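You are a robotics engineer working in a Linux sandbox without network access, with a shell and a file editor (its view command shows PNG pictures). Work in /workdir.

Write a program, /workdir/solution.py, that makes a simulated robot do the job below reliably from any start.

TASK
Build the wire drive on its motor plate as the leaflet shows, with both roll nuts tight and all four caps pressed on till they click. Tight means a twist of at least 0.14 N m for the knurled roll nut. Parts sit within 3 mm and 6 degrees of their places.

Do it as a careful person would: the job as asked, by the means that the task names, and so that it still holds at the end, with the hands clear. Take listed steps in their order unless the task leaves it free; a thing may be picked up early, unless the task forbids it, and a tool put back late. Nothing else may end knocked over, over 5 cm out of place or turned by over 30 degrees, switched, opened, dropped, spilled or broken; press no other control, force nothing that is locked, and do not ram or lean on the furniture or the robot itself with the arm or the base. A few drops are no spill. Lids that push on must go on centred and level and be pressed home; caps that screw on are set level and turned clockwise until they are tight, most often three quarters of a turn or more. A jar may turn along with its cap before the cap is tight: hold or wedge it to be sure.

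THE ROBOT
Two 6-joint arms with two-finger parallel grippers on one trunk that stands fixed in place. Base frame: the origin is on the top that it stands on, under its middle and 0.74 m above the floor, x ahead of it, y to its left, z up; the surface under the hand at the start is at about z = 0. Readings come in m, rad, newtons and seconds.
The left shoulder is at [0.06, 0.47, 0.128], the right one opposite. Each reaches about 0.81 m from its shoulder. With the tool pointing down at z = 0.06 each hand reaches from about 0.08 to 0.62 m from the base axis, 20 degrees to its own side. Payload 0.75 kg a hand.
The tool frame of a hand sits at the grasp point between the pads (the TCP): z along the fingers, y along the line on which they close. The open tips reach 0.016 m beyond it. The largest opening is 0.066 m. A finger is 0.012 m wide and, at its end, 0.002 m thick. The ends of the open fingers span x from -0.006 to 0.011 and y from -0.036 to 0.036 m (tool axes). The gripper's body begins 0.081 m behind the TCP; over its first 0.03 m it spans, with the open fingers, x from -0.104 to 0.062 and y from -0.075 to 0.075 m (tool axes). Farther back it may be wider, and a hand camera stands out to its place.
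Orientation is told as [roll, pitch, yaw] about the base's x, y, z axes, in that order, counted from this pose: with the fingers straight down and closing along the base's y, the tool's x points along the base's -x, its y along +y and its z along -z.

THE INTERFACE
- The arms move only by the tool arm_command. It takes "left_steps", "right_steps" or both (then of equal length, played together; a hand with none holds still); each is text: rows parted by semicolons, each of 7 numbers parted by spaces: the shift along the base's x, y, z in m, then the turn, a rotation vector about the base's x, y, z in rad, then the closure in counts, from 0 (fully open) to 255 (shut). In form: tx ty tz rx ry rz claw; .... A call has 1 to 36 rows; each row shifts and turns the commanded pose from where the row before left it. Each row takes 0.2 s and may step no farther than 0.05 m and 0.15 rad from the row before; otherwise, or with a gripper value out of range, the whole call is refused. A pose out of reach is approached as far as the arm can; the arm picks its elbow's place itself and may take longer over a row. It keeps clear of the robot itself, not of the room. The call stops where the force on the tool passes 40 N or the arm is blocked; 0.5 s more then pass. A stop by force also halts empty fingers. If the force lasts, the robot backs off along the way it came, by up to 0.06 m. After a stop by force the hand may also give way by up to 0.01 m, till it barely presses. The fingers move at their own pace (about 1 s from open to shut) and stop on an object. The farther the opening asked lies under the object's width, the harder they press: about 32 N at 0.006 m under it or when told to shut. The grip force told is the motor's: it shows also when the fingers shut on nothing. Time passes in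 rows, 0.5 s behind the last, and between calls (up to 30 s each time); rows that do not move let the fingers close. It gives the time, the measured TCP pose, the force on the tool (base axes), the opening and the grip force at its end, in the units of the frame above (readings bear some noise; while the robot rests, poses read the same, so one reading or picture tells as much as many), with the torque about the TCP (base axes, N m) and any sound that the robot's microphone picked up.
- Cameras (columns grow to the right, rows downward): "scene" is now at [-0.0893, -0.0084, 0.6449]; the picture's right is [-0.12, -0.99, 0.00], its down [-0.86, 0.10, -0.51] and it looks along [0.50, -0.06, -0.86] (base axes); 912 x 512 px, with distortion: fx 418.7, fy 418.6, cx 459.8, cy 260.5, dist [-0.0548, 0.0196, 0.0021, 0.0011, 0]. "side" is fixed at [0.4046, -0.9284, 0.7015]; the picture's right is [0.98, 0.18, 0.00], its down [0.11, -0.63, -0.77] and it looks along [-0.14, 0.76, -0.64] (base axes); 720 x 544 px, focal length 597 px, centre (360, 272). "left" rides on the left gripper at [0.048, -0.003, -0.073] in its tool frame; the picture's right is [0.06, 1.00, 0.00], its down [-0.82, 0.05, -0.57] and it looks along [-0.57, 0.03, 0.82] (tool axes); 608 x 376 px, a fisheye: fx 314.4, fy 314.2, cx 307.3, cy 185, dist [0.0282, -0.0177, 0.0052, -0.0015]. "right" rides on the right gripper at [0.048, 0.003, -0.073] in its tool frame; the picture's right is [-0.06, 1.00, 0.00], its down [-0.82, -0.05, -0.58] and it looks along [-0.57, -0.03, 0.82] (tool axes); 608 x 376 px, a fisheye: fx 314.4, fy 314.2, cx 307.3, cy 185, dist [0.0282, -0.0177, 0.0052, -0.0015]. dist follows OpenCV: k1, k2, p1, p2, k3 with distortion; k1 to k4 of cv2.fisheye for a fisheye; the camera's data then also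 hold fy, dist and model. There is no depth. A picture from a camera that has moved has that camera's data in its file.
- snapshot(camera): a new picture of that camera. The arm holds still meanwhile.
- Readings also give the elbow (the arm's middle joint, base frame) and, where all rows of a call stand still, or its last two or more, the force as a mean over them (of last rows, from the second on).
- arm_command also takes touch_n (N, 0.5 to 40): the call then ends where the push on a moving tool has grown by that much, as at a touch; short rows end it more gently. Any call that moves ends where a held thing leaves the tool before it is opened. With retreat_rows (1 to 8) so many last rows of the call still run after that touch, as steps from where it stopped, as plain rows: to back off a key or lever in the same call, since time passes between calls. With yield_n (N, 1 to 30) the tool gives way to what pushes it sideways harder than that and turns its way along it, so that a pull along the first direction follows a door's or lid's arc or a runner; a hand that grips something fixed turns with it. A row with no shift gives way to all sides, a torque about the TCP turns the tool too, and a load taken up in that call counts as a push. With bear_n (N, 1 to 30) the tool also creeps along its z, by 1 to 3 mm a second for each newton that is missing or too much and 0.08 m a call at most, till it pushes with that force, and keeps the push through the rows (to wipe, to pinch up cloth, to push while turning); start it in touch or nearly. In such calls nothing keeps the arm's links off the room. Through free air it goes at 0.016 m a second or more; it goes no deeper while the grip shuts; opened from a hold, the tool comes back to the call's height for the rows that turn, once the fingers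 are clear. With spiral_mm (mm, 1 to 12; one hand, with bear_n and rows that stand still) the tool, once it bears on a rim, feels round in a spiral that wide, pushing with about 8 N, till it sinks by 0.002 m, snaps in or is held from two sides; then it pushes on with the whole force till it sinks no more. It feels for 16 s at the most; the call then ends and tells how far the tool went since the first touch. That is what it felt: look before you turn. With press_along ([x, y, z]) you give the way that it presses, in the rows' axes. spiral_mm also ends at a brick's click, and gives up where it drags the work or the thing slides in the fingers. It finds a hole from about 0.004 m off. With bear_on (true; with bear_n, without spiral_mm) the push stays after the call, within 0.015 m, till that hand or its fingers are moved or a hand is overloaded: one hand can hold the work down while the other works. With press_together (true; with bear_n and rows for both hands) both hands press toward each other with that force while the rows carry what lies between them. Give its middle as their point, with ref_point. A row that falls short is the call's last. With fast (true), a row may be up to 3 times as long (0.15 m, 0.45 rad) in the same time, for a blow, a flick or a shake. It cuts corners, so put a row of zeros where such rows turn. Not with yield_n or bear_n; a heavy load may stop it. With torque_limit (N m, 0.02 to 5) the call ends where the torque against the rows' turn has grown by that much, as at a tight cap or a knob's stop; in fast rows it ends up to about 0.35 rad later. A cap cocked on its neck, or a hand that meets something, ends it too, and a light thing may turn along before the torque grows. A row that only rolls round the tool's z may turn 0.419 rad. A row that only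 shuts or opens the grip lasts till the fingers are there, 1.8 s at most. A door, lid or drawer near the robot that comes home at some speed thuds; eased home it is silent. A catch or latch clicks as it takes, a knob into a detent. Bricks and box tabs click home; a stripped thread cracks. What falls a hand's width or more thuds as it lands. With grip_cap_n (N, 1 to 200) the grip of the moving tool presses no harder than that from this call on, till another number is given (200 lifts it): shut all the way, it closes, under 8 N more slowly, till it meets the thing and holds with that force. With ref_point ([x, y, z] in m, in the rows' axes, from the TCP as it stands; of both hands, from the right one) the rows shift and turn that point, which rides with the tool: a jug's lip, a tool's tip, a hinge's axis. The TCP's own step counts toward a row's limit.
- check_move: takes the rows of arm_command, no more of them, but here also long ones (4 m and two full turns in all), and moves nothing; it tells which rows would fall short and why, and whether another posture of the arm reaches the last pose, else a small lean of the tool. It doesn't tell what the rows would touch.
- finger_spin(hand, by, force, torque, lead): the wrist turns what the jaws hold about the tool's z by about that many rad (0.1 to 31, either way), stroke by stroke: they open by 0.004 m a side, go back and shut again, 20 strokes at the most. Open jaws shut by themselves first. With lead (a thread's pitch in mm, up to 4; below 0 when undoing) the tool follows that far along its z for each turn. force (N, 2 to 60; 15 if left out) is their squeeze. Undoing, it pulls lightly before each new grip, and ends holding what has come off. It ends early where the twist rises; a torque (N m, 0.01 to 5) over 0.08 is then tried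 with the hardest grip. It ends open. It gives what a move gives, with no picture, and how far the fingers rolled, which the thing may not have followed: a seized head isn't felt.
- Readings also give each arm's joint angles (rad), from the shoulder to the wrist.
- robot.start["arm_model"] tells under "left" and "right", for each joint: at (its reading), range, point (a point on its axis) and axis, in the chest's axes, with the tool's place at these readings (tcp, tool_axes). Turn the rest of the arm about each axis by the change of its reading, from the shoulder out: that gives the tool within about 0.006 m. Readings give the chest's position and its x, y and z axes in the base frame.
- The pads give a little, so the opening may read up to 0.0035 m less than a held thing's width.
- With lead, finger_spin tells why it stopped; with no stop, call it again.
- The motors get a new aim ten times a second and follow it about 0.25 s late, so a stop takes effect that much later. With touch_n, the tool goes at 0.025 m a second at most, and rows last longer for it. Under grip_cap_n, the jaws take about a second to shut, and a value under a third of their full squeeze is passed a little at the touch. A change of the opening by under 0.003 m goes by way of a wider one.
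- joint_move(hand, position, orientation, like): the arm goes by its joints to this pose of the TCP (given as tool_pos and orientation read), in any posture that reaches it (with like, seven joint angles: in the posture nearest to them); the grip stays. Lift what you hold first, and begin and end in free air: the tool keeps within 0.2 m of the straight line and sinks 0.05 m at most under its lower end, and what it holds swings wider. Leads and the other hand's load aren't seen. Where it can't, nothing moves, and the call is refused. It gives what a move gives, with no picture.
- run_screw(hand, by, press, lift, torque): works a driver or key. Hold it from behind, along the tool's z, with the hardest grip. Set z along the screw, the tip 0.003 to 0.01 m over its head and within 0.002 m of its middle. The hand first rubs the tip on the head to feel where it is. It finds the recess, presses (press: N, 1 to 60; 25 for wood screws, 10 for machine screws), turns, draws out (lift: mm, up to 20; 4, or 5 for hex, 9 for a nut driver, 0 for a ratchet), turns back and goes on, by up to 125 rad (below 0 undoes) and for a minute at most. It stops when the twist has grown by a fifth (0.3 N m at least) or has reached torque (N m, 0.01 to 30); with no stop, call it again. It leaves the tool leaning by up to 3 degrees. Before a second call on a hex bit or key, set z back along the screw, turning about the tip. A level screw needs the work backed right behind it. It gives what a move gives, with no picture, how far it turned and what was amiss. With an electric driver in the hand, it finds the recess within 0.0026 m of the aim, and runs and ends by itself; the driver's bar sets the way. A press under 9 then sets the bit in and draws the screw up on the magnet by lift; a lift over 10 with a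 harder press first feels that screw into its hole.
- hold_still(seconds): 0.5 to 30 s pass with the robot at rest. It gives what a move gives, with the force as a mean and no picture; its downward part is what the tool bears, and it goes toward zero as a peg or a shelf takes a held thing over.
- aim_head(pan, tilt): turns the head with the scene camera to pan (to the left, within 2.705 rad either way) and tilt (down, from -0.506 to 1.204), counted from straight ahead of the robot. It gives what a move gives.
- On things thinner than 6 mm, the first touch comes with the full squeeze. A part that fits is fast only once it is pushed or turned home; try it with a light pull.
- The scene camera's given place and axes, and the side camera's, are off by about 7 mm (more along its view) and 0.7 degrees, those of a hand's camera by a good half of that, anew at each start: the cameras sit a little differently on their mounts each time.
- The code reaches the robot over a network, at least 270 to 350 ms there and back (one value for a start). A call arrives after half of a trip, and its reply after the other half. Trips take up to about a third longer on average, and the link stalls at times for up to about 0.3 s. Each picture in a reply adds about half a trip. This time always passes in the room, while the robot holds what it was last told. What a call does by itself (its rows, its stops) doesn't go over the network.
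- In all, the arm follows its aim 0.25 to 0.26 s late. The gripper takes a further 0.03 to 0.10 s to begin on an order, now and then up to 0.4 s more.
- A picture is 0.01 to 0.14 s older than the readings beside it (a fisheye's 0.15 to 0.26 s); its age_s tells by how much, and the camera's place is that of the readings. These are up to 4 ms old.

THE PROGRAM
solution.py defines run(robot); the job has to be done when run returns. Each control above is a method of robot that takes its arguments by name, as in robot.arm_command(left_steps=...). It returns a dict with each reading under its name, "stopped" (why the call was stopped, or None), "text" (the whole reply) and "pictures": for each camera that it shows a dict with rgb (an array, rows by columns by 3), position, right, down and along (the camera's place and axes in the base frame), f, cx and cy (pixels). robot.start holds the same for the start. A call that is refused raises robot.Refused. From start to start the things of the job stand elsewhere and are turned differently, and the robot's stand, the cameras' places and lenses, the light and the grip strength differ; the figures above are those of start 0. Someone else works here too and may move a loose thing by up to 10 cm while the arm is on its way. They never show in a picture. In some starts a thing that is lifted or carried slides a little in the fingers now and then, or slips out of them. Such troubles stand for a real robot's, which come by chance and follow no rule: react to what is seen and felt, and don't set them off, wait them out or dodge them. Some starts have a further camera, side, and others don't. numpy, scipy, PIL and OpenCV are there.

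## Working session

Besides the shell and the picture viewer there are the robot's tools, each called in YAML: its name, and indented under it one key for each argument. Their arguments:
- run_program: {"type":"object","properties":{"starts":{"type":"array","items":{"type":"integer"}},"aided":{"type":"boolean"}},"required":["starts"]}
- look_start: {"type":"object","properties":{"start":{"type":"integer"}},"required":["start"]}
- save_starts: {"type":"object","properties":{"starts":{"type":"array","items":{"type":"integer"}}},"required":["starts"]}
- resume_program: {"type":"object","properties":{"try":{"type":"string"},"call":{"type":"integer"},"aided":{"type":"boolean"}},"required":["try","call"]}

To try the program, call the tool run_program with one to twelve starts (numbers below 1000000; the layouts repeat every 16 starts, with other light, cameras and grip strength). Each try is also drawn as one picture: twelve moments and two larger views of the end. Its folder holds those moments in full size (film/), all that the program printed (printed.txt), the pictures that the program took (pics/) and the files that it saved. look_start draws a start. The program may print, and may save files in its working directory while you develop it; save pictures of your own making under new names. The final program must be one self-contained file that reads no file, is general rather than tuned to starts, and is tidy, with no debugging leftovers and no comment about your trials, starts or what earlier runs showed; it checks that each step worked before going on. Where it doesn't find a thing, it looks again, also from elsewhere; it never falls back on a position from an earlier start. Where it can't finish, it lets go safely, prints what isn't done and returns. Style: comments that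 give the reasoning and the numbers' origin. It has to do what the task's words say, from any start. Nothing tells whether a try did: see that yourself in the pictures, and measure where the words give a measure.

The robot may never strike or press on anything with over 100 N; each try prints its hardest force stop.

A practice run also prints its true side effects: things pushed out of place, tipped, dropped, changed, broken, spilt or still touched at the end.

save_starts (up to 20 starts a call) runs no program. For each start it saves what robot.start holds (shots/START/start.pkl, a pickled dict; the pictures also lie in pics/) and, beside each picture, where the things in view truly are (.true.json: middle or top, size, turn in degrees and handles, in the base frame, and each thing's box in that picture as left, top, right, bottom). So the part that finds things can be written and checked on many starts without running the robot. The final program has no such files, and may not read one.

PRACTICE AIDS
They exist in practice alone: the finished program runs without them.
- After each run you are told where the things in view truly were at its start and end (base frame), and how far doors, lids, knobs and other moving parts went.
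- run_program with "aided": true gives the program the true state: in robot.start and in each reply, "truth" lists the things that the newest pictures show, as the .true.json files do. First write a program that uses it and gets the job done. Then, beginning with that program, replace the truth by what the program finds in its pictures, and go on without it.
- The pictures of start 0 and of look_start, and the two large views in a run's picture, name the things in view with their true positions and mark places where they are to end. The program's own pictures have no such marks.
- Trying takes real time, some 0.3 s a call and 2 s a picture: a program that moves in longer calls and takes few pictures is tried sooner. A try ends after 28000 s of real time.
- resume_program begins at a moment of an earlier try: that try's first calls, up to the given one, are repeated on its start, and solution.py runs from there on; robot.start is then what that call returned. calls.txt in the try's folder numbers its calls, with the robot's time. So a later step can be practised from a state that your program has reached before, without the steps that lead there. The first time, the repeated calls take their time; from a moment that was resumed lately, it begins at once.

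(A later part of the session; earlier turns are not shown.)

run_program:
  starts: [0,2,5,6]
  aided: true

```text
start 0: the program ran to its end; ended at 1695 s after 1125 calls; force stops 0; side effects: none; picture: runs/012_start0/film.png
truly, at the start (base frame, m): motor pinion middle [0.103, 0.097, 0.012], turned -104.0 degrees; inlet guide middle [0.116, 0.222, 0.015], turned -121.0 degrees; middle guide middle [0.196, -0.221, 0.015], turned -36.0 degrees; outlet guide middle [0.118, -0.34, 0.015], turned 168.0 degrees; drive gear middle [0.555, 0.208, 0.011], turned 159.0 degrees; grooved feed roll middle [0.474, 0.191, 0.006], turned 82.0 degrees; pressure arm middle [0.413, -0.024, 0.015], turned 78.0 degrees; smooth pressure roll middle [0.422, 0.395, 0.006], turned -24.0 degrees; spring tensioner middle [0.365, 0.125, 0.011], turned -171.0 degrees; drive gear middle [0.327, -0.486, 0.011], turned 146.0 degrees; grooved feed roll middle [0.229, -0.53, 0.006], turned 15.0 degrees; pressure arm middle [0.387, -0.286, 0.015], turned 37.0 degrees; smooth pressure roll middle [0.427, -0.104, 0.006], turned -177.0 degrees; spring tensioner middle [0.238, -0.334, 0.011], turned -103.0 degrees; knurled roll nut middle [0.404, 0.313, 0.008], turned 161.0 degrees; pivot cap middle [0.274, 0.233, 0.007], turned 142.0 degrees
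truly, at the end (base frame, m): motor pinion middle [0.241, -0.1, 0.084], turned -87.0 degrees; inlet guide middle [0.275, -0.018, 0.085], turned -90.0 degrees; middle guide middle [0.275, -0.1, 0.085], turned 90.0 degrees; outlet guide middle [0.275, -0.182, 0.085], turned 90.0 degrees; drive gear middle [0.255, -0.06, 0.083], turned -145.0 degrees; grooved feed roll middle [0.256, -0.06, 0.088], turned 8.0 degrees; pressure arm middle [0.314, -0.05, 0.087], turned -89.0 degrees; smooth pressure roll middle [0.294, -0.061, 0.088], turned 157.0 degrees; spring tensioner middle [0.34, -0.017, 0.087], turned -90.0 degrees; drive gear middle [0.255, -0.14, 0.083], turned -135.0 degrees; grooved feed roll middle [0.256, -0.14, 0.088], turned 89.0 degrees; pressure arm middle [0.314, -0.15, 0.087], turned -90.0 degrees; smooth pressure roll middle [0.294, -0.14, 0.088], turned 169.0 degrees; spring tensioner middle [0.34, -0.185, 0.087], turned -90.0 degrees; knurled roll nut middle [0.255, -0.06, 0.106], turned 110.0 degrees; pivot cap middle [0.335, -0.08, 0.101], turned 127.0 degrees
t=1694 real=1343 cpu=150

start 2: the program ran to its end; ended at 1798 s after 1061 calls; force stops 0; side effects: none; picture: runs/012_start2/film.png
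truly, at the start (base frame, m): motor pinion middle [0.246, 0.396, 0.012], turned -132.0 degrees; inlet guide middle [0.339, 0.257, 0.015], turned -153.0 degrees; middle guide middle [0.375, -0.113, 0.015], turned 90.0 degrees; outlet guide middle [0.2, -0.16, 0.015], turned -125.0 degrees; drive gear middle [0.15, 0.366, 0.011], turned 83.0 degrees; grooved feed roll middle [0.446, 0.137, 0.006], turned -14.0 degrees; pressure arm middle [0.444, 0.28, 0.015], turned 30.0 degrees; smooth pressure roll middle [0.133, 0.26, 0.006], turned -177.0 degrees; spring tensioner middle [0.522, 0.395, 0.011], turned 32.0 degrees; drive gear middle [0.18, 0.091, 0.011], turned -57.0 degrees; grooved feed roll middle [0.335, -0.29, 0.006], turned -150.0 degrees; pressure arm middle [0.342, -0.2, 0.015], turned 92.0 degrees; smooth pressure roll middle [0.25, -0.379, 0.006], turned -6.0 degrees; spring tensioner middle [0.435, -0.489, 0.011], turned -127.0 degrees; knurled roll nut middle [0.314, 0.572, 0.008], turned -101.0 degrees; pivot cap middle [0.471, 0.46, 0.007], turned 74.0 degrees
truly, at the end (base frame, m): motor pinion middle [0.291, 0.05, 0.084], turned -175.0 degrees; inlet guide middle [0.325, 0.132, 0.085], turned -90.0 degrees; middle guide middle [0.325, 0.05, 0.085], turned 89.0 degrees; outlet guide middle [0.325, -0.032, 0.085], turned 90.0 degrees; drive gear middle [0.305, 0.09, 0.083], turned 34.0 degrees; grooved feed roll middle [0.305, 0.089, 0.088], turned 57.0 degrees; pressure arm middle [0.364, 0.101, 0.087], turned -89.0 degrees; smooth pressure roll middle [0.344, 0.09, 0.088], turned -86.0 degrees; spring tensioner middle [0.39, 0.134, 0.087], turned -90.0 degrees; drive gear middle [0.305, 0.01, 0.083], turned -41.0 degrees; grooved feed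 roll middle [0.306, 0.01, 0.088], turned -167.0 degrees; pressure arm middle [0.364, 0.0, 0.087], turned -91.0 degrees; smooth pressure roll middle [0.344, 0.011, 0.088], turned 131.0 degrees; spring tensioner middle [0.39, -0.034, 0.087], turned -90.0 degrees; knurled roll nut middle [0.305, 0.09, 0.106], turned 45.0 degrees; pivot cap middle [0.385, 0.07, 0.101], turned 61.0 degrees
t=1797 real=1388 cpu=146

start 5: the program ran to its end; ended at 1958 s after 1114 calls; force stops 0; side effects: none; picture: runs/012_start5/film.png
truly, at the start (base frame, m): motor pinion middle [0.364, 0.237, 0.012], turned 153.0 degrees; inlet guide middle [0.142, 0.192, 0.015], turned 76.0 degrees; middle guide middle [0.283, -0.455, 0.015], turned 89.0 degrees; outlet guide middle [-0.021, -0.306, 0.015], turned -48.0 degrees; drive gear middle [0.076, 0.118, 0.011], turned 173.0 degrees; grooved feed roll middle [0.215, 0.099, 0.006], turned 131.0 degrees; pressure arm middle [0.32, -0.105, 0.015], turned -93.0 degrees; smooth pressure roll middle [0.392, 0.164, 0.006], turned 137.0 degrees; spring tensioner middle [0.291, 0.327, 0.011], turned 152.0 degrees; drive gear middle [0.208, -0.392, 0.011], turned -157.0 degrees; grooved feed roll middle [-0.05, -0.202, 0.006], turned -40.0 degrees; pressure arm middle [0.319, -0.25, 0.015], turned 86.0 degrees; smooth pressure roll middle [0.435, -0.423, 0.006], turned -157.0 degrees; spring tensioner middle [0.181, -0.632, 0.011], turned -13.0 degrees; knurled roll nut middle [0.33, 0.08, 0.008], turned -11.0 degrees; pivot cap middle [0.189, 0.231, 0.007], turned -39.0 degrees
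truly, at the end (base frame, m): motor pinion middle [0.141, -0.15, 0.084], turned 92.0 degrees; inlet guide middle [0.175, -0.068, 0.085], turned -88.0 degrees; middle guide middle [0.175, -0.15, 0.085], turned 90.0 degrees; outlet guide middle [0.175, -0.232, 0.085], turned 90.0 degrees; drive gear middle [0.155, -0.11, 0.083], turned 146.0 degrees; grooved feed roll middle [0.155, -0.111, 0.088], turned 145.0 degrees; pressure arm middle [0.214, -0.1, 0.087], turned -89.0 degrees; smooth pressure roll middle [0.194, -0.111, 0.088], turned 92.0 degrees; spring tensioner middle [0.24, -0.066, 0.087], turned -90.0 degrees; drive gear middle [0.155, -0.19, 0.083], turned -107.0 degrees; grooved feed roll middle [0.156, -0.19, 0.088], turned -82.0 degrees; pressure arm middle [0.214, -0.2, 0.087], turned -90.0 degrees; smooth pressure roll middle [0.194, -0.19, 0.088], turned -171.0 degrees; spring tensioner middle [0.24, -0.234, 0.087], turned -90.0 degrees; knurled roll nut middle [0.155, -0.11, 0.104], turned -101.0 degrees; pivot cap middle [0.235, -0.13, 0.101], turned -60.0 degrees
t=1957 real=1509 cpu=161

start 6: the program ran to its end; ended at 2017 s after 1286 calls; force stops 0; side effects: none; picture: runs/012_start6/film.png
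truly, at the start (base frame, m): motor pinion middle [0.381, 0.213, 0.012], turned 53.0 degrees; inlet guide middle [0.579, 0.295, 0.015], turned -165.0 degrees; middle guide middle [0.524, -0.428, 0.015], turned -29.0 degrees; outlet guide middle [0.21, -0.526, 0.015], turned -23.0 degrees; drive gear middle [0.399, 0.102, 0.011], turned -78.0 degrees; grooved feed roll middle [0.201, -0.008, 0.006], turned 109.0 degrees; pressure arm middle [0.078, 0.121, 0.015], turned 25.0 degrees; smooth pressure roll middle [0.275, 0.257, 0.006], turned -11.0 degrees; spring tensioner middle [0.463, 0.186, 0.011], turned 165.0 degrees; drive gear middle [0.184, -0.175, 0.011], turned 1.0 degrees; grooved feed roll middle [0.307, -0.51, 0.006], turned -136.0 degrees; pressure arm middle [0.323, -0.353, 0.015], turned 149.0 degrees; smooth pressure roll middle [0.446, -0.215, 0.006], turned -61.0 degrees; spring tensioner middle [0.427, -0.492, 0.011], turned 102.0 degrees; knurled roll nut middle [0.234, 0.161, 0.008], turned 91.0 degrees; pivot cap middle [0.471, -0.092, 0.007], turned -31.0 degrees
truly, at the end (base frame, m): motor pinion middle [0.291, -0.15, 0.084], turned -1.0 degrees; inlet guide middle [0.325, -0.068, 0.085], turned -89.0 degrees; middle guide middle [0.325, -0.15, 0.085], turned 91.0 degrees; outlet guide middle [0.325, -0.232, 0.085], turned 90.0 degrees; drive gear middle [0.305, -0.11, 0.083], turned -127.0 degrees; grooved feed roll middle [0.305, -0.11, 0.088], turned 111.0 degrees; pressure arm middle [0.364, -0.099, 0.087], turned -90.0 degrees; smooth pressure roll middle [0.344, -0.11, 0.088], turned -102.0 degrees; spring tensioner middle [0.39, -0.066, 0.087], turned -90.0 degrees; drive gear middle [0.305, -0.19, 0.083], turned -24.0 degrees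; grooved feed roll middle [0.306, -0.19, 0.088], turned -61.0 degrees; pressure arm middle [0.365, -0.201, 0.087], turned -90.0 degrees; smooth pressure roll middle [0.345, -0.19, 0.088], turned -55.0 degrees; spring tensioner middle [0.391, -0.234, 0.087], turned -90.0 degrees; knurled roll nut middle [0.305, -0.11, 0.106], turned 13.0 degrees; pivot cap middle [0.385, -0.13, 0.101], turned -138.0 degrees
t=2017 real=1603 cpu=188
```

```bash
cd /workdir; ls; wc -l src/*.py dev/z_debug.py
```

```text
dev
pics
runs
shots
solution.py
src
start0
tmp
   197 src/a_geometry.py
   133 src/b_shapes.py
   190 src/c_edges.py
   154 src/d_models.py
    85 src/e_calibration.py
   184 src/f_arm.py
    89 src/g_bench.py
   189 src/h_planning.py
   232 src/i_finding.py
   199 src/j_scout.py
   155 src/k_handling.py
   136 src/l_job.py
   110 dev/z_debug.py
  2053 total
```

```bash
cd /workdir; cat src/l_job.py dev/z_debug.py
```

```text
from k_handling import *


# ----------------------------------------------------------------------------------------------
# The job
# ----------------------------------------------------------------------------------------------

# Where a part is tried next when it won't go down: (distance in mm, bearing, turn in degrees) in widening rings.
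FEELING = [pose((r * MM * math.cos(a * DEG), r * MM * math.sin(a * DEG), 0), rot_z(turn * DEG)) for r, a, turn in (
    (0, 0, 0), (0, 0, 3), (0.7, 0, -3), (0.7, 120, 5), (0.7, 240, -5), (0.9, 60, 1), (0.9, 180, -1), (0.9, 300, 7),
    (1.6, 0, 0), (1.6, 60, 2), (1.6, 120, -2), (1.6, 180, 0), (1.6, 240, 2), (1.6, 300, -2))]


class Job(Handler):
    def tool_for(self, place):
        return self.bench.plate.frame @ place @ inverse(self.load.frame)

    def sight_both(self):
        """The load's pose in the plate's frame, from one picture of the two."""
        view = self.sight_load()
        seen = inverse(view.arm.mount) @ self.load.frame
        plate = self.sight_plate(view, [(self.load.kind.shape, seen)])
        return inverse(inverse(view.camera) @ self.bench.plate.frame if plate is None else plate) @ seen

    def line_up(self, place, bias):
        """Brings the load to a pose over the plate by sight, and gives the bias of the aim that it took."""
        tolerance = (0.3 if self.load.kind in (FEED_ROLL, NUT) else 0.6) * MM
        for gain in (0.85, 0.6, 0.5, 0.5):
            self.load.arm.come_down_to(self.tool_for(shifted(place, bias)))
            aimed = self.load.arm.reach(self.tool_for(place))
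            error = (self.sight_both() - place)[:3, 3]
            # What this picture has just taught about the calibration and the grip is no fault of the aim.
            learnt = (inverse(self.bench.plate.frame) @ self.load.arm.tool_at(aimed) @ self.load.frame - place)[:3, 3]
            log("  over", np.round(error * 1000, 2), "learnt", np.round(learnt * 1000, 1), "bias", np.round(bias * 1000, 1))  # dev
            bias = np.clip(bias - gain * (error - learnt), -3 * MM, 3 * MM)
            if np.linalg.norm(error[:2]) < tolerance:
                break
        return bias

    def insert(self, seat):
        arm, kind = self.load.arm, self.load.kind
        self.travel(arm, self.tool_for(shifted(seat, (kind.lead + HOVER) * UP)))
        self.sight_both()
        arm.check(self.tool_for(seat))
        height, bias = kind.lead, np.zeros(3)
        for offset in FEELING:
            if height > kind.lead - 8 * MM:
                bias = self.line_up(shifted(seat @ offset, (kind.lead + 4 * MM) * UP), bias)
            else:                              # it is on its pin, and only its turn can be wrong
                arm.come_down_to(self.tool_for(shifted(seat @ pose(rotation=offset[:3, :3]), bias + (height + 3 * MM) * UP)))
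            arm.sounds.clear()
            floor = PLATE_HEIGHT + seat[2, 3]
            height = self.lower(floor, 3.5 * MM)
            if 3 * MM < height < kind.lead - 2 * MM and kind is not NUT:
                height = self.lower(floor, 3 * MM)
            if height < 3 * MM or kind is NUT:
                return
        raise Setback("the %s won't go down on its seat" % kind.name)

    def press_home(self):
        arm = self.load.arm
        for push in (2, 4, 6, 9):
            if "snap" not in arm.sounds:
                arm.push(push)
                log("  push", push, arm.force, arm.sounds)  # dev
        if "snap" not in arm.sounds:
            raise Setback("the %s didn't click" % self.load.kind.name)

    def inspect(self, arm, kind, seat):
        """Looks whether the part that was just let go sits in its seat."""
        arm.set_opening(arm.OPEN)
        view = View(arm)
        plate = self.sight_plate(view, view.seen([(kind.shape, self.bench.plate.frame @ seat)]))
        plate = inverse(view.camera) @ self.bench.plate.frame if plate is None else plate
        others = view.fingers() + [(shape, plate @ at) for shape, at in self.bench.assembly()]
        prior = sure(0.0005, 0.0005, 0.004, 0.02, 0.02, 0.08 if kind.period else 0.001)
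        fits = [fit_edges(view.picture, [(kind.shape, np.eye(4))], plate @ shifted(seat, height * UP), prior, others, search=4)
                for height in np.arange(0, kind.lead + 3 * MM, 4 * MM)]
        fit = max(fits, key=lambda fit: fit.score + 0.05 * (fit is fits[0]))
        show("seated " + kind.name, view, fit, plate @ seat)  # dev
        tell_truth(self, kind, seat)  # dev

    def fit(self, seat):
        arm, kind, grip = self.load.arm, self.load.kind, self.load.grip
        if kind is NUT:                        # begin with the wrist turned far back, for a long first stroke
            seat = seat @ pose(rotation=rot_z(arm.reach(self.tool_for(seat))[5] + 2.6))
        self.insert(seat)
        if kind in (PIVOT_CAP, ROLL_CAP):
            self.press_home()
        if kind is NUT:
            nut_experiment(self, seat)
        self.let_go(grip.loose)
        self.inspect(arm, kind, seat)
        self.bench.fitted.append((kind, seat))

    def bring(self, kind, seat):
        for _ in range(8):
            try:
                self.empty_hands()
                self.survey([kind], self.last_seen)
                if not self.bench.lying(kind):
                    return False
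                parts = sorted(self.bench.lying(kind), key=lambda part: -part.score)[:self.bench.to_fit(kind)]
                part = max(parts, key=lambda part: part.frame[1, 3] * seat[1, 3])
                plan = plan_carry(self.arms, self.bench.room(but=part), part, self.bench.plate.frame @ seat)
                log("##", kind.name, np.round(part.frame[:2, 3], 3), plan.arm.side, "cost %.1f" % plan.cost, "lean %.0f" % (plan.grasp.lean / DEG), "final" if plan.final else np.round(plan.goal[:2, 3], 3), clock())  # dev
                turned_seat = inverse(self.bench.plate.frame) @ plan.goal
                self.pick(part, plan)
                if plan.final:
                    self.fit(turned_seat)
                    return True
                self.set_down(plan.goal)
            except Setback as setback:
                print("Setback:", setback)
        return False

    def run(self):
        self.find_fixtures()
        for arm in self.arms:
            self.calibrate(arm)
        self.lookouts = Lookouts(self.arms, self.bench)
        checkpoint(self, -1)  # dev
        self.survey(KINDS)
        self.work(0)

    def work(self, first):
        for number, (kind, seat) in list(enumerate(STEPS))[first:]:
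            checkpoint(self, number)  # dev
            if kind is GEAR:
                seat = seat @ pose(rotation=rot_z(-math.copysign(3.5 * DEG, seat[1, 3])))
            if number in ONLY and not self.bring(kind, seat):
                print("NOT DONE:", kind.name)


def run(robot):
    Job(robot).run()

# ---- development only ----
import time, pickle, os, traceback
np.set_printoptions(suppress=True, linewidth=200)
T0 = time.time(); DBG = dict(servo=[], truth=[], n=0, t=0, shots=[], tape=[], last=[])
FULL = open('full.txt', 'w')
def log(*a, level=1):
    if level < 2: print('[%d]' % DBG['n'], *a, file=FULL, flush=True)
def clock(): return 't=%.0f real=%.0f cpu=%.0f' % (DBG['t'], time.time() - T0, time.process_time())
def extras(text): return ' | '.join(x for x in text.split('\n') if x and not x.startswith(('stops so far', 'left_', 'right_', 'chest', 'head', 't:', 'left joints', 'right joints')))
def show(tag, view, fit, expected=None):
    log('    see', tag, '%.2f' % fit.score, fit.count, '' if expected is None else np.round(step_between(expected, fit.frame) * 1000, 1))
    if hasattr(fit, 'outline'):
        DBG['shots'].append(dict(tag=tag, n=view.picture.n, score=fit.score, px=view.picture.project(apply(fit.frame, fit.outline.points)).astype('f2' if 0 else 'f4'), found=fit.found > 0.4))
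_pinit = Picture.__init__
def _pi(self, data): _pinit(self, data); self.n = DBG['n']
Picture.__init__ = _pi
class Tap:
    def __init__(s, robot):
        s._r = robot; s.start = robot.start; s.Refused = robot.Refused; s.note('start', {}, robot.start)
    def note(s, name, kw, r):
        DBG['t'] = r.get('t', DBG['t'])
        if r.get('pictures') and r.get('truth'):
            tr = r['truth']; tr = tr['things'] if isinstance(tr, dict) else tr; DBG['last'] = tr
            for t in tr:
                if 'centre' in t: DBG['truth'] = [u for u in DBG['truth'] if not (u['name'] == t['name'] and np.linalg.norm(np.subtract(u['centre'], t['centre'])) < 0.015)] + [t]
        c = dict(r); c['pictures'] = {k: {a: b for a, b in v.items() if a != 'rgb'} for k, v in (r.get('pictures') or {}).items()}
        DBG['tape'].append((name, kw, c))
    def __getattr__(s, name):
        f = getattr(s._r, name)
        def call(**kw):
            DBG['n'] += 1
            try: r = f(**kw)
            except s.Refused as e:
                DBG['tape'].append((name, kw, str(e))); raise
            s.note(name, kw, r)
            if name != 'snapshot' and (name != 'check_move' or DBG['n'] < 200 or 'short' in r['text']) and extras(r['text']): log('      ~', name, extras(r['text']))
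            return r
        return call
TRUE = {'motor pinion': [(PINION, 0)], 'drive gear': [(GEAR, 0)], 'grooved feed roll': [(FEED_ROLL, 0)], 'knurled roll nut': [(NUT, 0)], 'outlet guide': [(OUTLET_GUIDE, 3)], 'middle guide': [(MIDDLE_GUIDE, 3)], 'inlet guide': [(INLET_GUIDE, 1)],
        'pressure arm': [(YELLOW_ARM, 1), (ORANGE_ARM, 1)], 'pivot cap': [(PIVOT_CAP, 0)], 'smooth pressure roll': [(PRESSURE_ROLL, 0)], 'roll cap': [(ROLL_CAP, 0)], 'spring tensioner': [(TENSIONER, 1)]}
def true_frame(t, kind):
    k = dict(TRUE[t['name']])[kind]
    return pose([*t['centre'][:2], t['foot_top_z'][0]], rot_z((t['yaw'] + 90 * k) * DEG)) @ pose([*-kind.shape.centre[:2], 0])
def tell_truth(job, kind, seat):
    S = job.bench.plate.frame @ seat
    for t in DBG['last']:
        if kind in dict(TRUE.get(t['name'], [])) and np.linalg.norm(true_frame(t, kind)[:3, 3] - S[:3, 3]) < 0.035:
            F = true_frame(t, kind); log('   TRUE', t['centre'], t['foot_top_z'], 'yaw', t['yaw'], 'tilt', t['tilt'], 'off', np.round((F - S)[:3, 3] * 1000))
def true_near(kind, p, r=0.04):
    c = [t for t in DBG['last'] if kind in dict(TRUE.get(t['name'], [])) and np.linalg.norm(t['centre'] - p) < r]
    return min(c, key=lambda t: np.linalg.norm(t['centre'] - p)) if c else None
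def tell_held(job):
    L = job.load; p = apply(L.arm.tool @ L.frame, L.kind.shape.centre); t = true_near(L.kind, p)
    if t and (t['tilt'] > 2 or abs(t['centre'][2] - p[2]) > 0.002): log('    true held', np.round((t['centre'] - p) * 1000), 'tilt', t['tilt'])
def tell_drop(job, L):
    log('   DROP from', np.round(L.arm.tool[:3, 3], 3), true_near(L.kind, L.arm.tool[:3, 3], 2))
class Pk(pickle.Pickler):
    def persistent_id(s, o):
        if isinstance(o, Tap): return 'robot'
        if isinstance(o, Kind): return 'K%d' % KINDS.index(o)
        if isinstance(o, type) and globals().get(o.__name__) is o: return 'C' + o.__name__
class Upk(pickle.Unpickler):
    def persistent_load(s, k): return DBG.get('robot') if k == 'robot' else KINDS[int(k[1:])] if k[0] == 'K' else globals()[k[1:]]
def checkpoint(job, number):
    with open('state%d.pkl' % number, 'wb') as f: Pk(f).dump((job, DBG['truth']))
    log('checkpoint', number)
def resume(path, number):
    def go(robot):
        DBG['robot'] = robot; job, DBG['truth'] = Upk(open('/workdir/runs/%s/state%d.pkl' % (path, number), 'rb')).load(); job.work(number)
    return go
def nut_experiment(job, seat):
    arm = job.load.arm; load = job.load; R = np.array([0, 0, 0, 0, 0, 1.0])
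    def report(tag): log("  ", tag, np.round((inverse(job.bench.plate.frame) @ load.place - seat)[:3, 3] * 1000, 1), arm.force[2], arm.moment[2], round(arm.width * 1000, 1), "roll %.3f lag %.0f" % (arm.angles[5], 1000 * (arm.aim[5] - arm.angles[5]) if arm.aim is not None else 0))
    def look(): View(arm); t = true_near(NUT, arm.tool[:3, 3]); log('   nut', t and (t['foot_top_z'], t['yaw'], t['tilt']))
    def stroke():
        try: arm.send(arm.aims_along([arm.angles + a * R for a in np.arange(0, 2.7 - arm.angles[5], 0.148)], 2), torque_limit=0.12); ok = True
        except Setback: ok = False
        report('stroke'); return ok
    def test():
        arm.relax(); report('relaxed')
        for lag in (15, 15, 22, 22, 22, 30, 30, 30) + ((40, 40, 55, 55, 70, 70, 100, 100) if seat[1, 3] < 0 else ()): arm.put(np.r_[arm.aim[:5], arm.angles[5] + lag / 1000]); report('test %d' % lag)
    report('on pin'); look(); stroke(); look()
    arm.push(-3); report('pull'); arm.relax(); report('relaxed')
    def regrip(roll):
        z = (inverse(job.bench.plate.frame) @ load.place - seat)[2, 3]
        arm.relax(); arm.set_opening(load.grip.loose + 0.003)
        arm.follow(between(arm.angles, np.r_[arm.angles[:5], roll]))
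        S = shifted(seat, z * UP); S = S @ pose(rotation=rot_z(arm.reach(job.tool_for(S))[5] - roll))
        arm.come_down_to(job.tool_for(S)); report('back'); arm.set_opening(0.0); report('shut')
    if seat[1, 3] > 0:
        regrip(0.0)
        for i in range(3):
            reply = arm.take(job.robot.finger_spin(hand=arm.side, by=15, force=15, torque=0.2, lead=1.25)); arm.aim = None; arm.opening = load.grip.loose
            report('spin'); look()
            if reply['stopped'] or 'tight' in reply['text']: break
        arm.set_opening(0.0); test()
        return
    for i in range(9):
        regrip(-2.6)
        if not stroke(): break
    look(); test(); look()
_print = print
def print(*a, **k): _print(*a, **k) if "file" in k else log("!!", *a)
_run = run
def run(robot):
    try: _run(Tap(robot))
    except Exception: traceback.print_exc(); log(traceback.format_exc())
    log("end", clock()); _print(clock())
    pickle.dump(dict(servo=DBG['servo'], shots=DBG['shots'], tape=DBG['tape']), open('dbg.pkl', 'wb'))
```

```bash
cd /workdir; cat src/f_arm.py src/k_handling.py
```

```text
from e_calibration import *


# ----------------------------------------------------------------------------------------------
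# One arm
# ----------------------------------------------------------------------------------------------

class Setback(Exception):
    """A step went wrong in a way that another attempt may mend."""


class Arm:
    """Moves an arm by true poses, making up for the errors of its readings and for its soft, sticky joints."""

    OPEN = 66 * MM
    STIFFNESS = np.array([43, 265, 227, 78, 37, 10.4])     # N m / rad of the servos

    def __init__(self, robot, side):
        self.robot, self.side = robot, side
        self.kinematics = Kinematics(robot.start, side)
        self.errors, self.doubt = 0 * Calibration.PRIOR, np.diag(Calibration.PRIOR ** 2)
        self.sounds = []
        self.take(robot.start)
        self.lens = Picture(robot.start["pictures"][side])
        self.told_mount = inverse(self.tool) @ self.lens.told
        self.opening = self.OPEN               # as commanded; `width` is what is read
        self.aim = None                        # the joint angles that the servos are told, where known
        self.shunned = []                      # poses at which something has gone wrong

    def take(self, reply):
        self.readings = reply[self.side + "_joint angles"]
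        self.angles = self.kinematics.from_readings(self.readings)
        self.width = reply[self.side + "_gripper_width"]
        self.force = np.array(reply[self.side + "_wrist_force"], float)  # dev
        self.moment = np.array(reply[self.side + "_moment"], float)
        self.sounds += re.findall(r"\w+", " ".join(re.findall(r"heard: (.*)", reply.get("text", ""))))
        return reply

    def accept(self, reply):
        """Takes a move's readings. A stop is a setback, and leaves the aim unknown."""
        self.take(reply)
        if reply["stopped"] or "out of reach" in reply["text"]:
            self.aim = None
            raise Setback("the %s arm stopped: %s" % (self.side, reply["stopped"] or "out of reach"))

    @property
    def mount(self):
        return nudged(self.told_mount, self.errors[6:12])

    @property
    def base(self):
        shoulder = self.kinematics.shoulder
        return pose(shoulder + self.errors[12:15], rot([*self.errors[15:], 0])) @ pose(-shoulder)

    @property
    def tool(self):
        return self.tool_at(self.angles)

    def tool_at(self, angles):
        return self.base @ self.kinematics.tool(angles + self.errors[:6])

    def angles_for(self, tool, margin=0.03):
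        """What the joints read at a true pose; None where the arm can't get there."""
        angles = self.kinematics.solve(inverse(self.base) @ tool)
        if angles is None:
            return None
        angles = wrap(angles - self.errors[:6])
        # The robot won't straighten the elbow to under 0.15 rad, and a straight wrist would spin the forearm.
        bent = min(angles[2], angles[4]) > 0.2 + margin
        return angles if bent and self.kinematics.within_limits(angles, margin) else None

    def reach(self, tool):
        angles = self.angles_for(tool, 0.0)
        if angles is None:
            raise Setback("out of the %s arm's reach" % self.side)
        return angles

    def lag(self, angles, sense):
        """Reading minus aim at rest: the sag under the arm's weight, less the friction's play (both measured)."""
        links = self.kinematics.links(angles)
        outward = np.array([math.cos(angles[0]), math.sin(angles[0]), 0])
        elbow, wrist, tip = ((links[i][:3, 3] - links[0][:3, 3]) @ outward for i in (2, 4, 6))
        sag = np.array([0, 37 * wrist, 28 * (wrist - elbow), 0, 150 * (tip - wrist), 0])
        play = np.array([3.5, 1.5 + 25 * wrist, 7.5, 4, 5, 2.7])
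        return (sag - sense * play) * 1e-3

    def aims_along(self, path, pushes=0.0):
        """The aims that take the joints through `path`, while the tool pushes down by so many newtons."""
        aims, settled, sense = [], self.angles.copy(), np.zeros(6)
        for angles, push in zip(path, np.broadcast_to(pushes, len(path))):
            turning = np.abs(angles - settled) > 0.0007        # half a step of the encoders
            sense[turning] = np.sign(angles - settled)[turning]
            settled[turning] = angles[turning]
            strain = -push * self.kinematics.jacobian(angles + self.errors[:6])[2] / self.STIFFNESS
            if push:
                sense[1:3] = np.sign(strain[1:3])
            aims.append(settled - self.lag(settled, sense) + strain)
        return aims

    def rows(self, aims):
        """A row for each aim, and more where a step is too long."""
        rows, last = [], self.kinematics.tool(self.aim)
        claw = 255 * (1 - min(self.opening / self.OPEN, 1.0))
        for aim in aims:
            tool = self.kinematics.tool(aim)
            step = np.r_[tool[:3, 3] - last[:3, 3], rotvec(tool[:3, :3] @ last[:3, :3].T)]
            count = 1 + int(max(np.linalg.norm(step[:3]) / 0.049, np.linalg.norm(step[3:]) / 0.149))
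            rows += [" ".join("%.6f" % value for value in step / count) + " %.0f" % claw] * count
            last = tool
        return [{self.side + "_steps": "; ".join(rows[first:first + 36])} for first in range(0, len(rows), 36)]

    def send(self, aims, **limits):
        if self.aim is None:
            self.relax()
        calls, self.aim = self.rows(aims), aims[-1]
        for steps in calls:
            self.accept(self.robot.arm_command(**steps, **limits))

    def check(self, goal):
        """Asks the robot about the straight way to a pose: it keeps a margin of its own from its body."""
        reply = self.robot.check_move(**self.rows(self.aims_along([self.reach(goal)]))[0])
        if "short by" in reply["text"]:
            self.shunned += [goal] * 3
            raise Setback("the %s arm would come too near the robot's body" % self.side)

    def put(self, aim):
        """Sets an aim close by. Rows come to rest with a scatter of 1 mm, joint_move with a third of that."""
        tool = self.kinematics.tool(aim)
        turn = tool[:3, :3] @ FINGERS_DOWN
        orientation = [math.atan2(turn[2, 1], turn[2, 2]), -math.asin(turn[2, 0]), yaw_of(turn)]
        try:
            reply = self.robot.joint_move(hand=self.side, position=tool[:3, 3].tolist(), orientation=orientation,
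                                          like=self.readings)
        except self.robot.Refused:
            log("joint_move refused", traceback.format_exc()[-200:])  # dev
            if self.aim is None:
                self.aim = self.angles
            self.send([aim])
        else:
            self.aim = aim
            self.accept(reply)

    def relax(self):
        """Aims at where the arm is, so that it neither moves nor presses."""
        self.put(self.aims_along([self.angles])[0])

    def follow(self, path):
        """Goes through joint angles in free air."""
        aims = self.aims_along(path)
        if len(aims) > 1:
            self.send(aims[:-1])
        self.put(aims[-1])
        if np.abs(self.angles - path[-1]).max() > 0.04:
            raise Setback("the %s arm fell short" % self.side)

    def go(self, goal, pace=12 * MM):
        """Goes along the straight line to a pose."""
        start = self.tool
        step = step_between(start, goal)
        count = max(2, math.ceil(np.linalg.norm(step[:3]) / pace), math.ceil(np.linalg.norm(step[3:]) / 0.12))
        self.follow([self.reach(nudged(start, step * (i + 1) / count)) for i in range(count)])

    def come_down_to(self, goal):
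        """Arrives from 5 mm above and a little aside, so that every joint has just turned the same way as ever.

        A joint at rest breaks loose with a jump of about 1 mm at the tool, so no finer trim is had without that.
        """
        run_up = self.reach(shifted(goal, 5 * MM * UP)) + (0.007, 0, 0, -0.014, 0, 0.014)
        for aim in self.aims_along([run_up, self.reach(goal)]):
            self.put(aim - (0, 0.0015, 0, 0, -0.0025, 0))      # so far the shoulder and wrist coast after a short step
        DBG['servo'].append(dict(side=self.side, n=DBG['n'], want=self.reach(goal), run_up=run_up, q=self.angles))  # dev

    def sink(self, depth):
        """Goes on straight down after `come_down_to`, with each joint's lag left as it is."""
        self.put(self.aim + self.reach(shifted(self.tool, -depth * UP)) - self.angles)

    def push(self, newtons):
        self.send(self.aims_along([self.angles] * 2, newtons))

    def set_opening(self, opening):
        if self.aim is None:
            self.relax()
        self.opening = opening
        self.send([self.aim])
from j_scout import *


# ----------------------------------------------------------------------------------------------
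# Taking parts up and setting them down
# ----------------------------------------------------------------------------------------------

class Load:
    """The part in a hand. `frame` is its pose in the tool's axes, `seen` what the camera made of that pose."""

    def __init__(self, arm, kind, grip, frame):
        self.arm, self.kind, self.grip, self.frame = arm, kind, grip, frame
        self.seen = inverse(arm.mount) @ frame

    @property
    def place(self):
        return self.arm.tool @ self.frame

    def track(self, view, others, sigmas, starts, gate):
        """Follows the part's moves between the fingers, as steps of the pinch with its y across the pads and z up."""
        up = unit(self.arm.tool[2, :3] * (1, 0, 1))
        pinch = inverse(self.frame) @ pose(FINGERTIP - 4 * MM * UP, np.array([np.cross([0, 1, 0], up), [0, 1, 0], up]).T)
        sigmas = np.multiply(sigmas, [1, 1, 1, 1, 1, 1 if self.kind.period else 0.02])
        loosely = sure(*np.maximum(sigmas, [0.0015, 0.0005, 0.002, 0, 0, 0]), about=pinch)
        fits = [fit_edges(view.picture, [(self.kind.shape, np.eye(4))], nudged(self.seen @ pinch, start) @ inverse(pinch),
                          loosely, view.fingers() + others, search=6, centre=self.seen, widths=(4, 2.5, 1.2))
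                for start in np.array([(0, 0, 0, 0, 0, 0)] + starts, float)]
        fit = max(fits, key=lambda fit: fit.score + 0.04 * (fit is fits[0]))
        show("held " + self.kind.name, view, fit)  # dev
        if fit.score < 0.33:
            return False
        information, gap = fit.tempered(self.kind.size), step_between(self.seen, fit.frame)
        if gap @ information @ gap > gate:
            old = self.frame  # dev
            self.frame = nudged(self.frame, np.linalg.solve(information + sure(*sigmas, about=pinch), information @ gap))
            log("    moved in hand", round(gap @ information @ gap), np.round(step_between(old @ pinch, self.frame @ pinch) * [1e3, 1e3, 1e3, 57, 57, 57], 1))  # dev
            self.seen = fit.frame
        return True

    def settle(self, view, others):
        """Closing fingers shove and turn a part a little, but it still rests where it lay."""
        turns = [0.08, -0.08, 0.16, -0.16] if self.kind.period > 3 else []
        self.track(view, others, (0.001, 0.0005, 0.0002, 0.005, 0.008, 0.15), [(0, 0, 0, 0, 0, turn) for turn in turns], 0)

    def watch(self, view, others):
        """A carried part may slide down the pads and tip. Six errors of pure noise sum to under 16 in squares."""
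        starts = [(0, 0, -0.004, 0, 0, 0), (0, 0, -0.008, 0, 0, 0)] + [
            (0, 0, z, 0, tilt, 0) for z in (0, -0.004) for tilt in (-0.15, 0.15)]
        return self.track(view, others, (0.0005, 0.0003, 0.004, 0.01, 0.12, 0.05), starts, 16)


class Handler(Scout):
    def sight_load(self):
        view = View(self.load.arm)
        self.load.watch(view, view.seen(self.bench.bodies()))
        tell_held(self)  # dev
        return view

    def lose(self, part, why):
        if part in self.bench.loose:
            self.bench.loose.remove(part)
        self.last_seen = part.middle
        raise Setback("the %s %s" % (part.kind.name, why))

    def pick(self, part, plan):
        arm, grasp = plan.arm, plan.grasp
        arm.opening = arm.OPEN
        tool = part.frame @ grasp.frame
        arm.shunned.append(tool)               # till it has worked
        self.travel(arm, arm.tool_at(climb(arm, tool, tool[2, 3] + 0.065)[-1]))
        view = View(arm)
        self.note(view)
        if part not in self.bench.loose or not self.sight_part(view, part, 0.006):
            self.lose(part, "is no longer where it was")
        arm.check(part.frame @ grasp.frame)
        arm.opening = grasp.grip.wide
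        arm.go(shifted(part.frame @ grasp.frame, 0.03 * UP))
        arm.go(shifted(part.frame @ grasp.frame, 0.01 * UP))
        if not self.sight_part(View(arm), part, 0.002):
            self.lose(part, "is not between the fingers")
        tool, bias = part.frame @ grasp.frame, np.zeros(3)
        for gain in (0.9, 0.6, 0.5):
            arm.come_down_to(shifted(tool, bias))
            error = apply(arm.tool, FINGERTIP) - apply(tool, FINGERTIP)
            bias -= gain * np.clip(error, -3 * MM, 3 * MM)
            log("  at grip", np.round(error * 1000, 1))  # dev
            if np.linalg.norm(error * (1, 1, 0.6)) < (0.7 if part.kind is NUT else 1.1) * MM:
                break
        held = inverse(arm.tool) @ part.frame
        arm.set_opening(0.0)
        log("  gripped", round(arm.width * 1000, 1), "off", np.round(step_between(part.frame @ grasp.frame, arm.tool) * 1000, 1), arm.force)  # dev
        if not -4.5 * MM < arm.width - grasp.grip.width < 2.5 * MM:
            arm.set_opening(grasp.grip.wide)
            self.lose(part, "is not what the fingers closed on")
        held[1, 3] -= apply(held, grasp.grip.point)[1]         # the fingers have centred it
        self.bench.loose.remove(part)
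        self.load = Load(arm, part.kind, grasp.grip, held)
        view = View(arm)
        self.load.settle(view, view.seen(self.bench.bodies()))
        arm.shunned.pop()
        arm.go(shifted(arm.tool, 0.03 * UP))

    def lower(self, floor, overtravel, step=4 * MM):
        """Lowers the load till it trails its aim by `overtravel` (about 1 N a mm); gives its height over `floor`."""
        meant = height = self.load.place[2, 3] - floor
        trace = [meant]  # dev
        while height - meant < overtravel and meant > -overtravel - 3 * MM:
            depth = min(step, overtravel + 1.5 * MM - (height - meant))
            self.load.arm.sink(depth)
            meant, height = meant - depth, self.load.place[2, 3] - floor
            trace.append(height)  # dev
        log("  lower", np.round(np.array(trace) * 1000, 1), self.load.arm.force)  # dev
        return height

    def let_go(self, opening):
        arm = self.load.arm
        arm.relax()
        arm.set_opening(opening)
        self.load = None
        arm.go(shifted(arm.tool, 0.028 * UP))

    def set_down(self, goal):
        load = self.load
        self.travel(load.arm, shifted(goal @ inverse(load.frame), 0.025 * UP))
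        self.sight_load()
        load.arm.check(goal @ inverse(load.frame))
        load.arm.come_down_to(shifted(goal @ inverse(load.frame), 4 * MM * UP))
        self.lower(0.0, 3 * MM)
        self.bench.loose.append(Thing(load.kind, level(load.place, 0.0), 0.5))
        self.let_go(load.grip.wide)

    def put_aside(self):
        """Sets the load down on the nearest spot that has room for it."""
        load, room = self.load, self.bench.room()
        load.arm.follow(climb(load.arm, load.arm.tool, max(0.17, load.arm.tool[2, 3] + 0.01)))
        spots, costs = free_spots(room, load.kind.shape.radius)
        for i in np.argsort(costs + 10 * np.linalg.norm(spots - load.place[:2, 3], axis=1)):
            for turn in (0, 1, -1):
                goal = pose((*spots[i], 0), rot_z(yaw_of(load.place) + turn))
                tool = goal @ inverse(load.frame)
                if posture_cost(load.arm, tool, 0.035) < 2 and crowding_cost(room, tool, load.grip.wide, 4 * MM) < 2:
                    return self.set_down(goal)
        raise Setback("there is no room to set the %s down" % load.kind.name)

    def empty_hands(self):
        load = self.load
        if load is None:
            return
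        load.arm.set_opening(0.0)
        if load.arm.width > 4 * MM:
            return self.put_aside()
        self.load, self.last_seen = None, load.place[:3, 3]
        load.arm.set_opening(load.arm.OPEN)
        self.note(View(load.arm))
        tell_drop(self, load)  # dev
```

```bash
cd /workdir; for s in 0 2 5 6; do echo == $s; grep -E '!!|DROP|Traceback|^\[[0-9]+\] end' runs/012_start$s/full.txt | cut -c1-220; done
```

```text
== 0
[1125] end t=1694 real=1343 cpu=150
== 2
[178] !! Setback: the left arm would come too near the robot's body
[183] !! Setback: the left arm would come too near the robot's body
[187] !! Setback: the left arm stopped: out of reach
[193] !! Setback: the left arm would come too near the robot's body
[1061] end t=1797 real=1388 cpu=146
== 5
[996] !! Setback: the roll cap is not between the fingers
[1114] end t=1957 real=1509 cpu=161
== 6
[1286] end t=2017 real=1603 cpu=188
```

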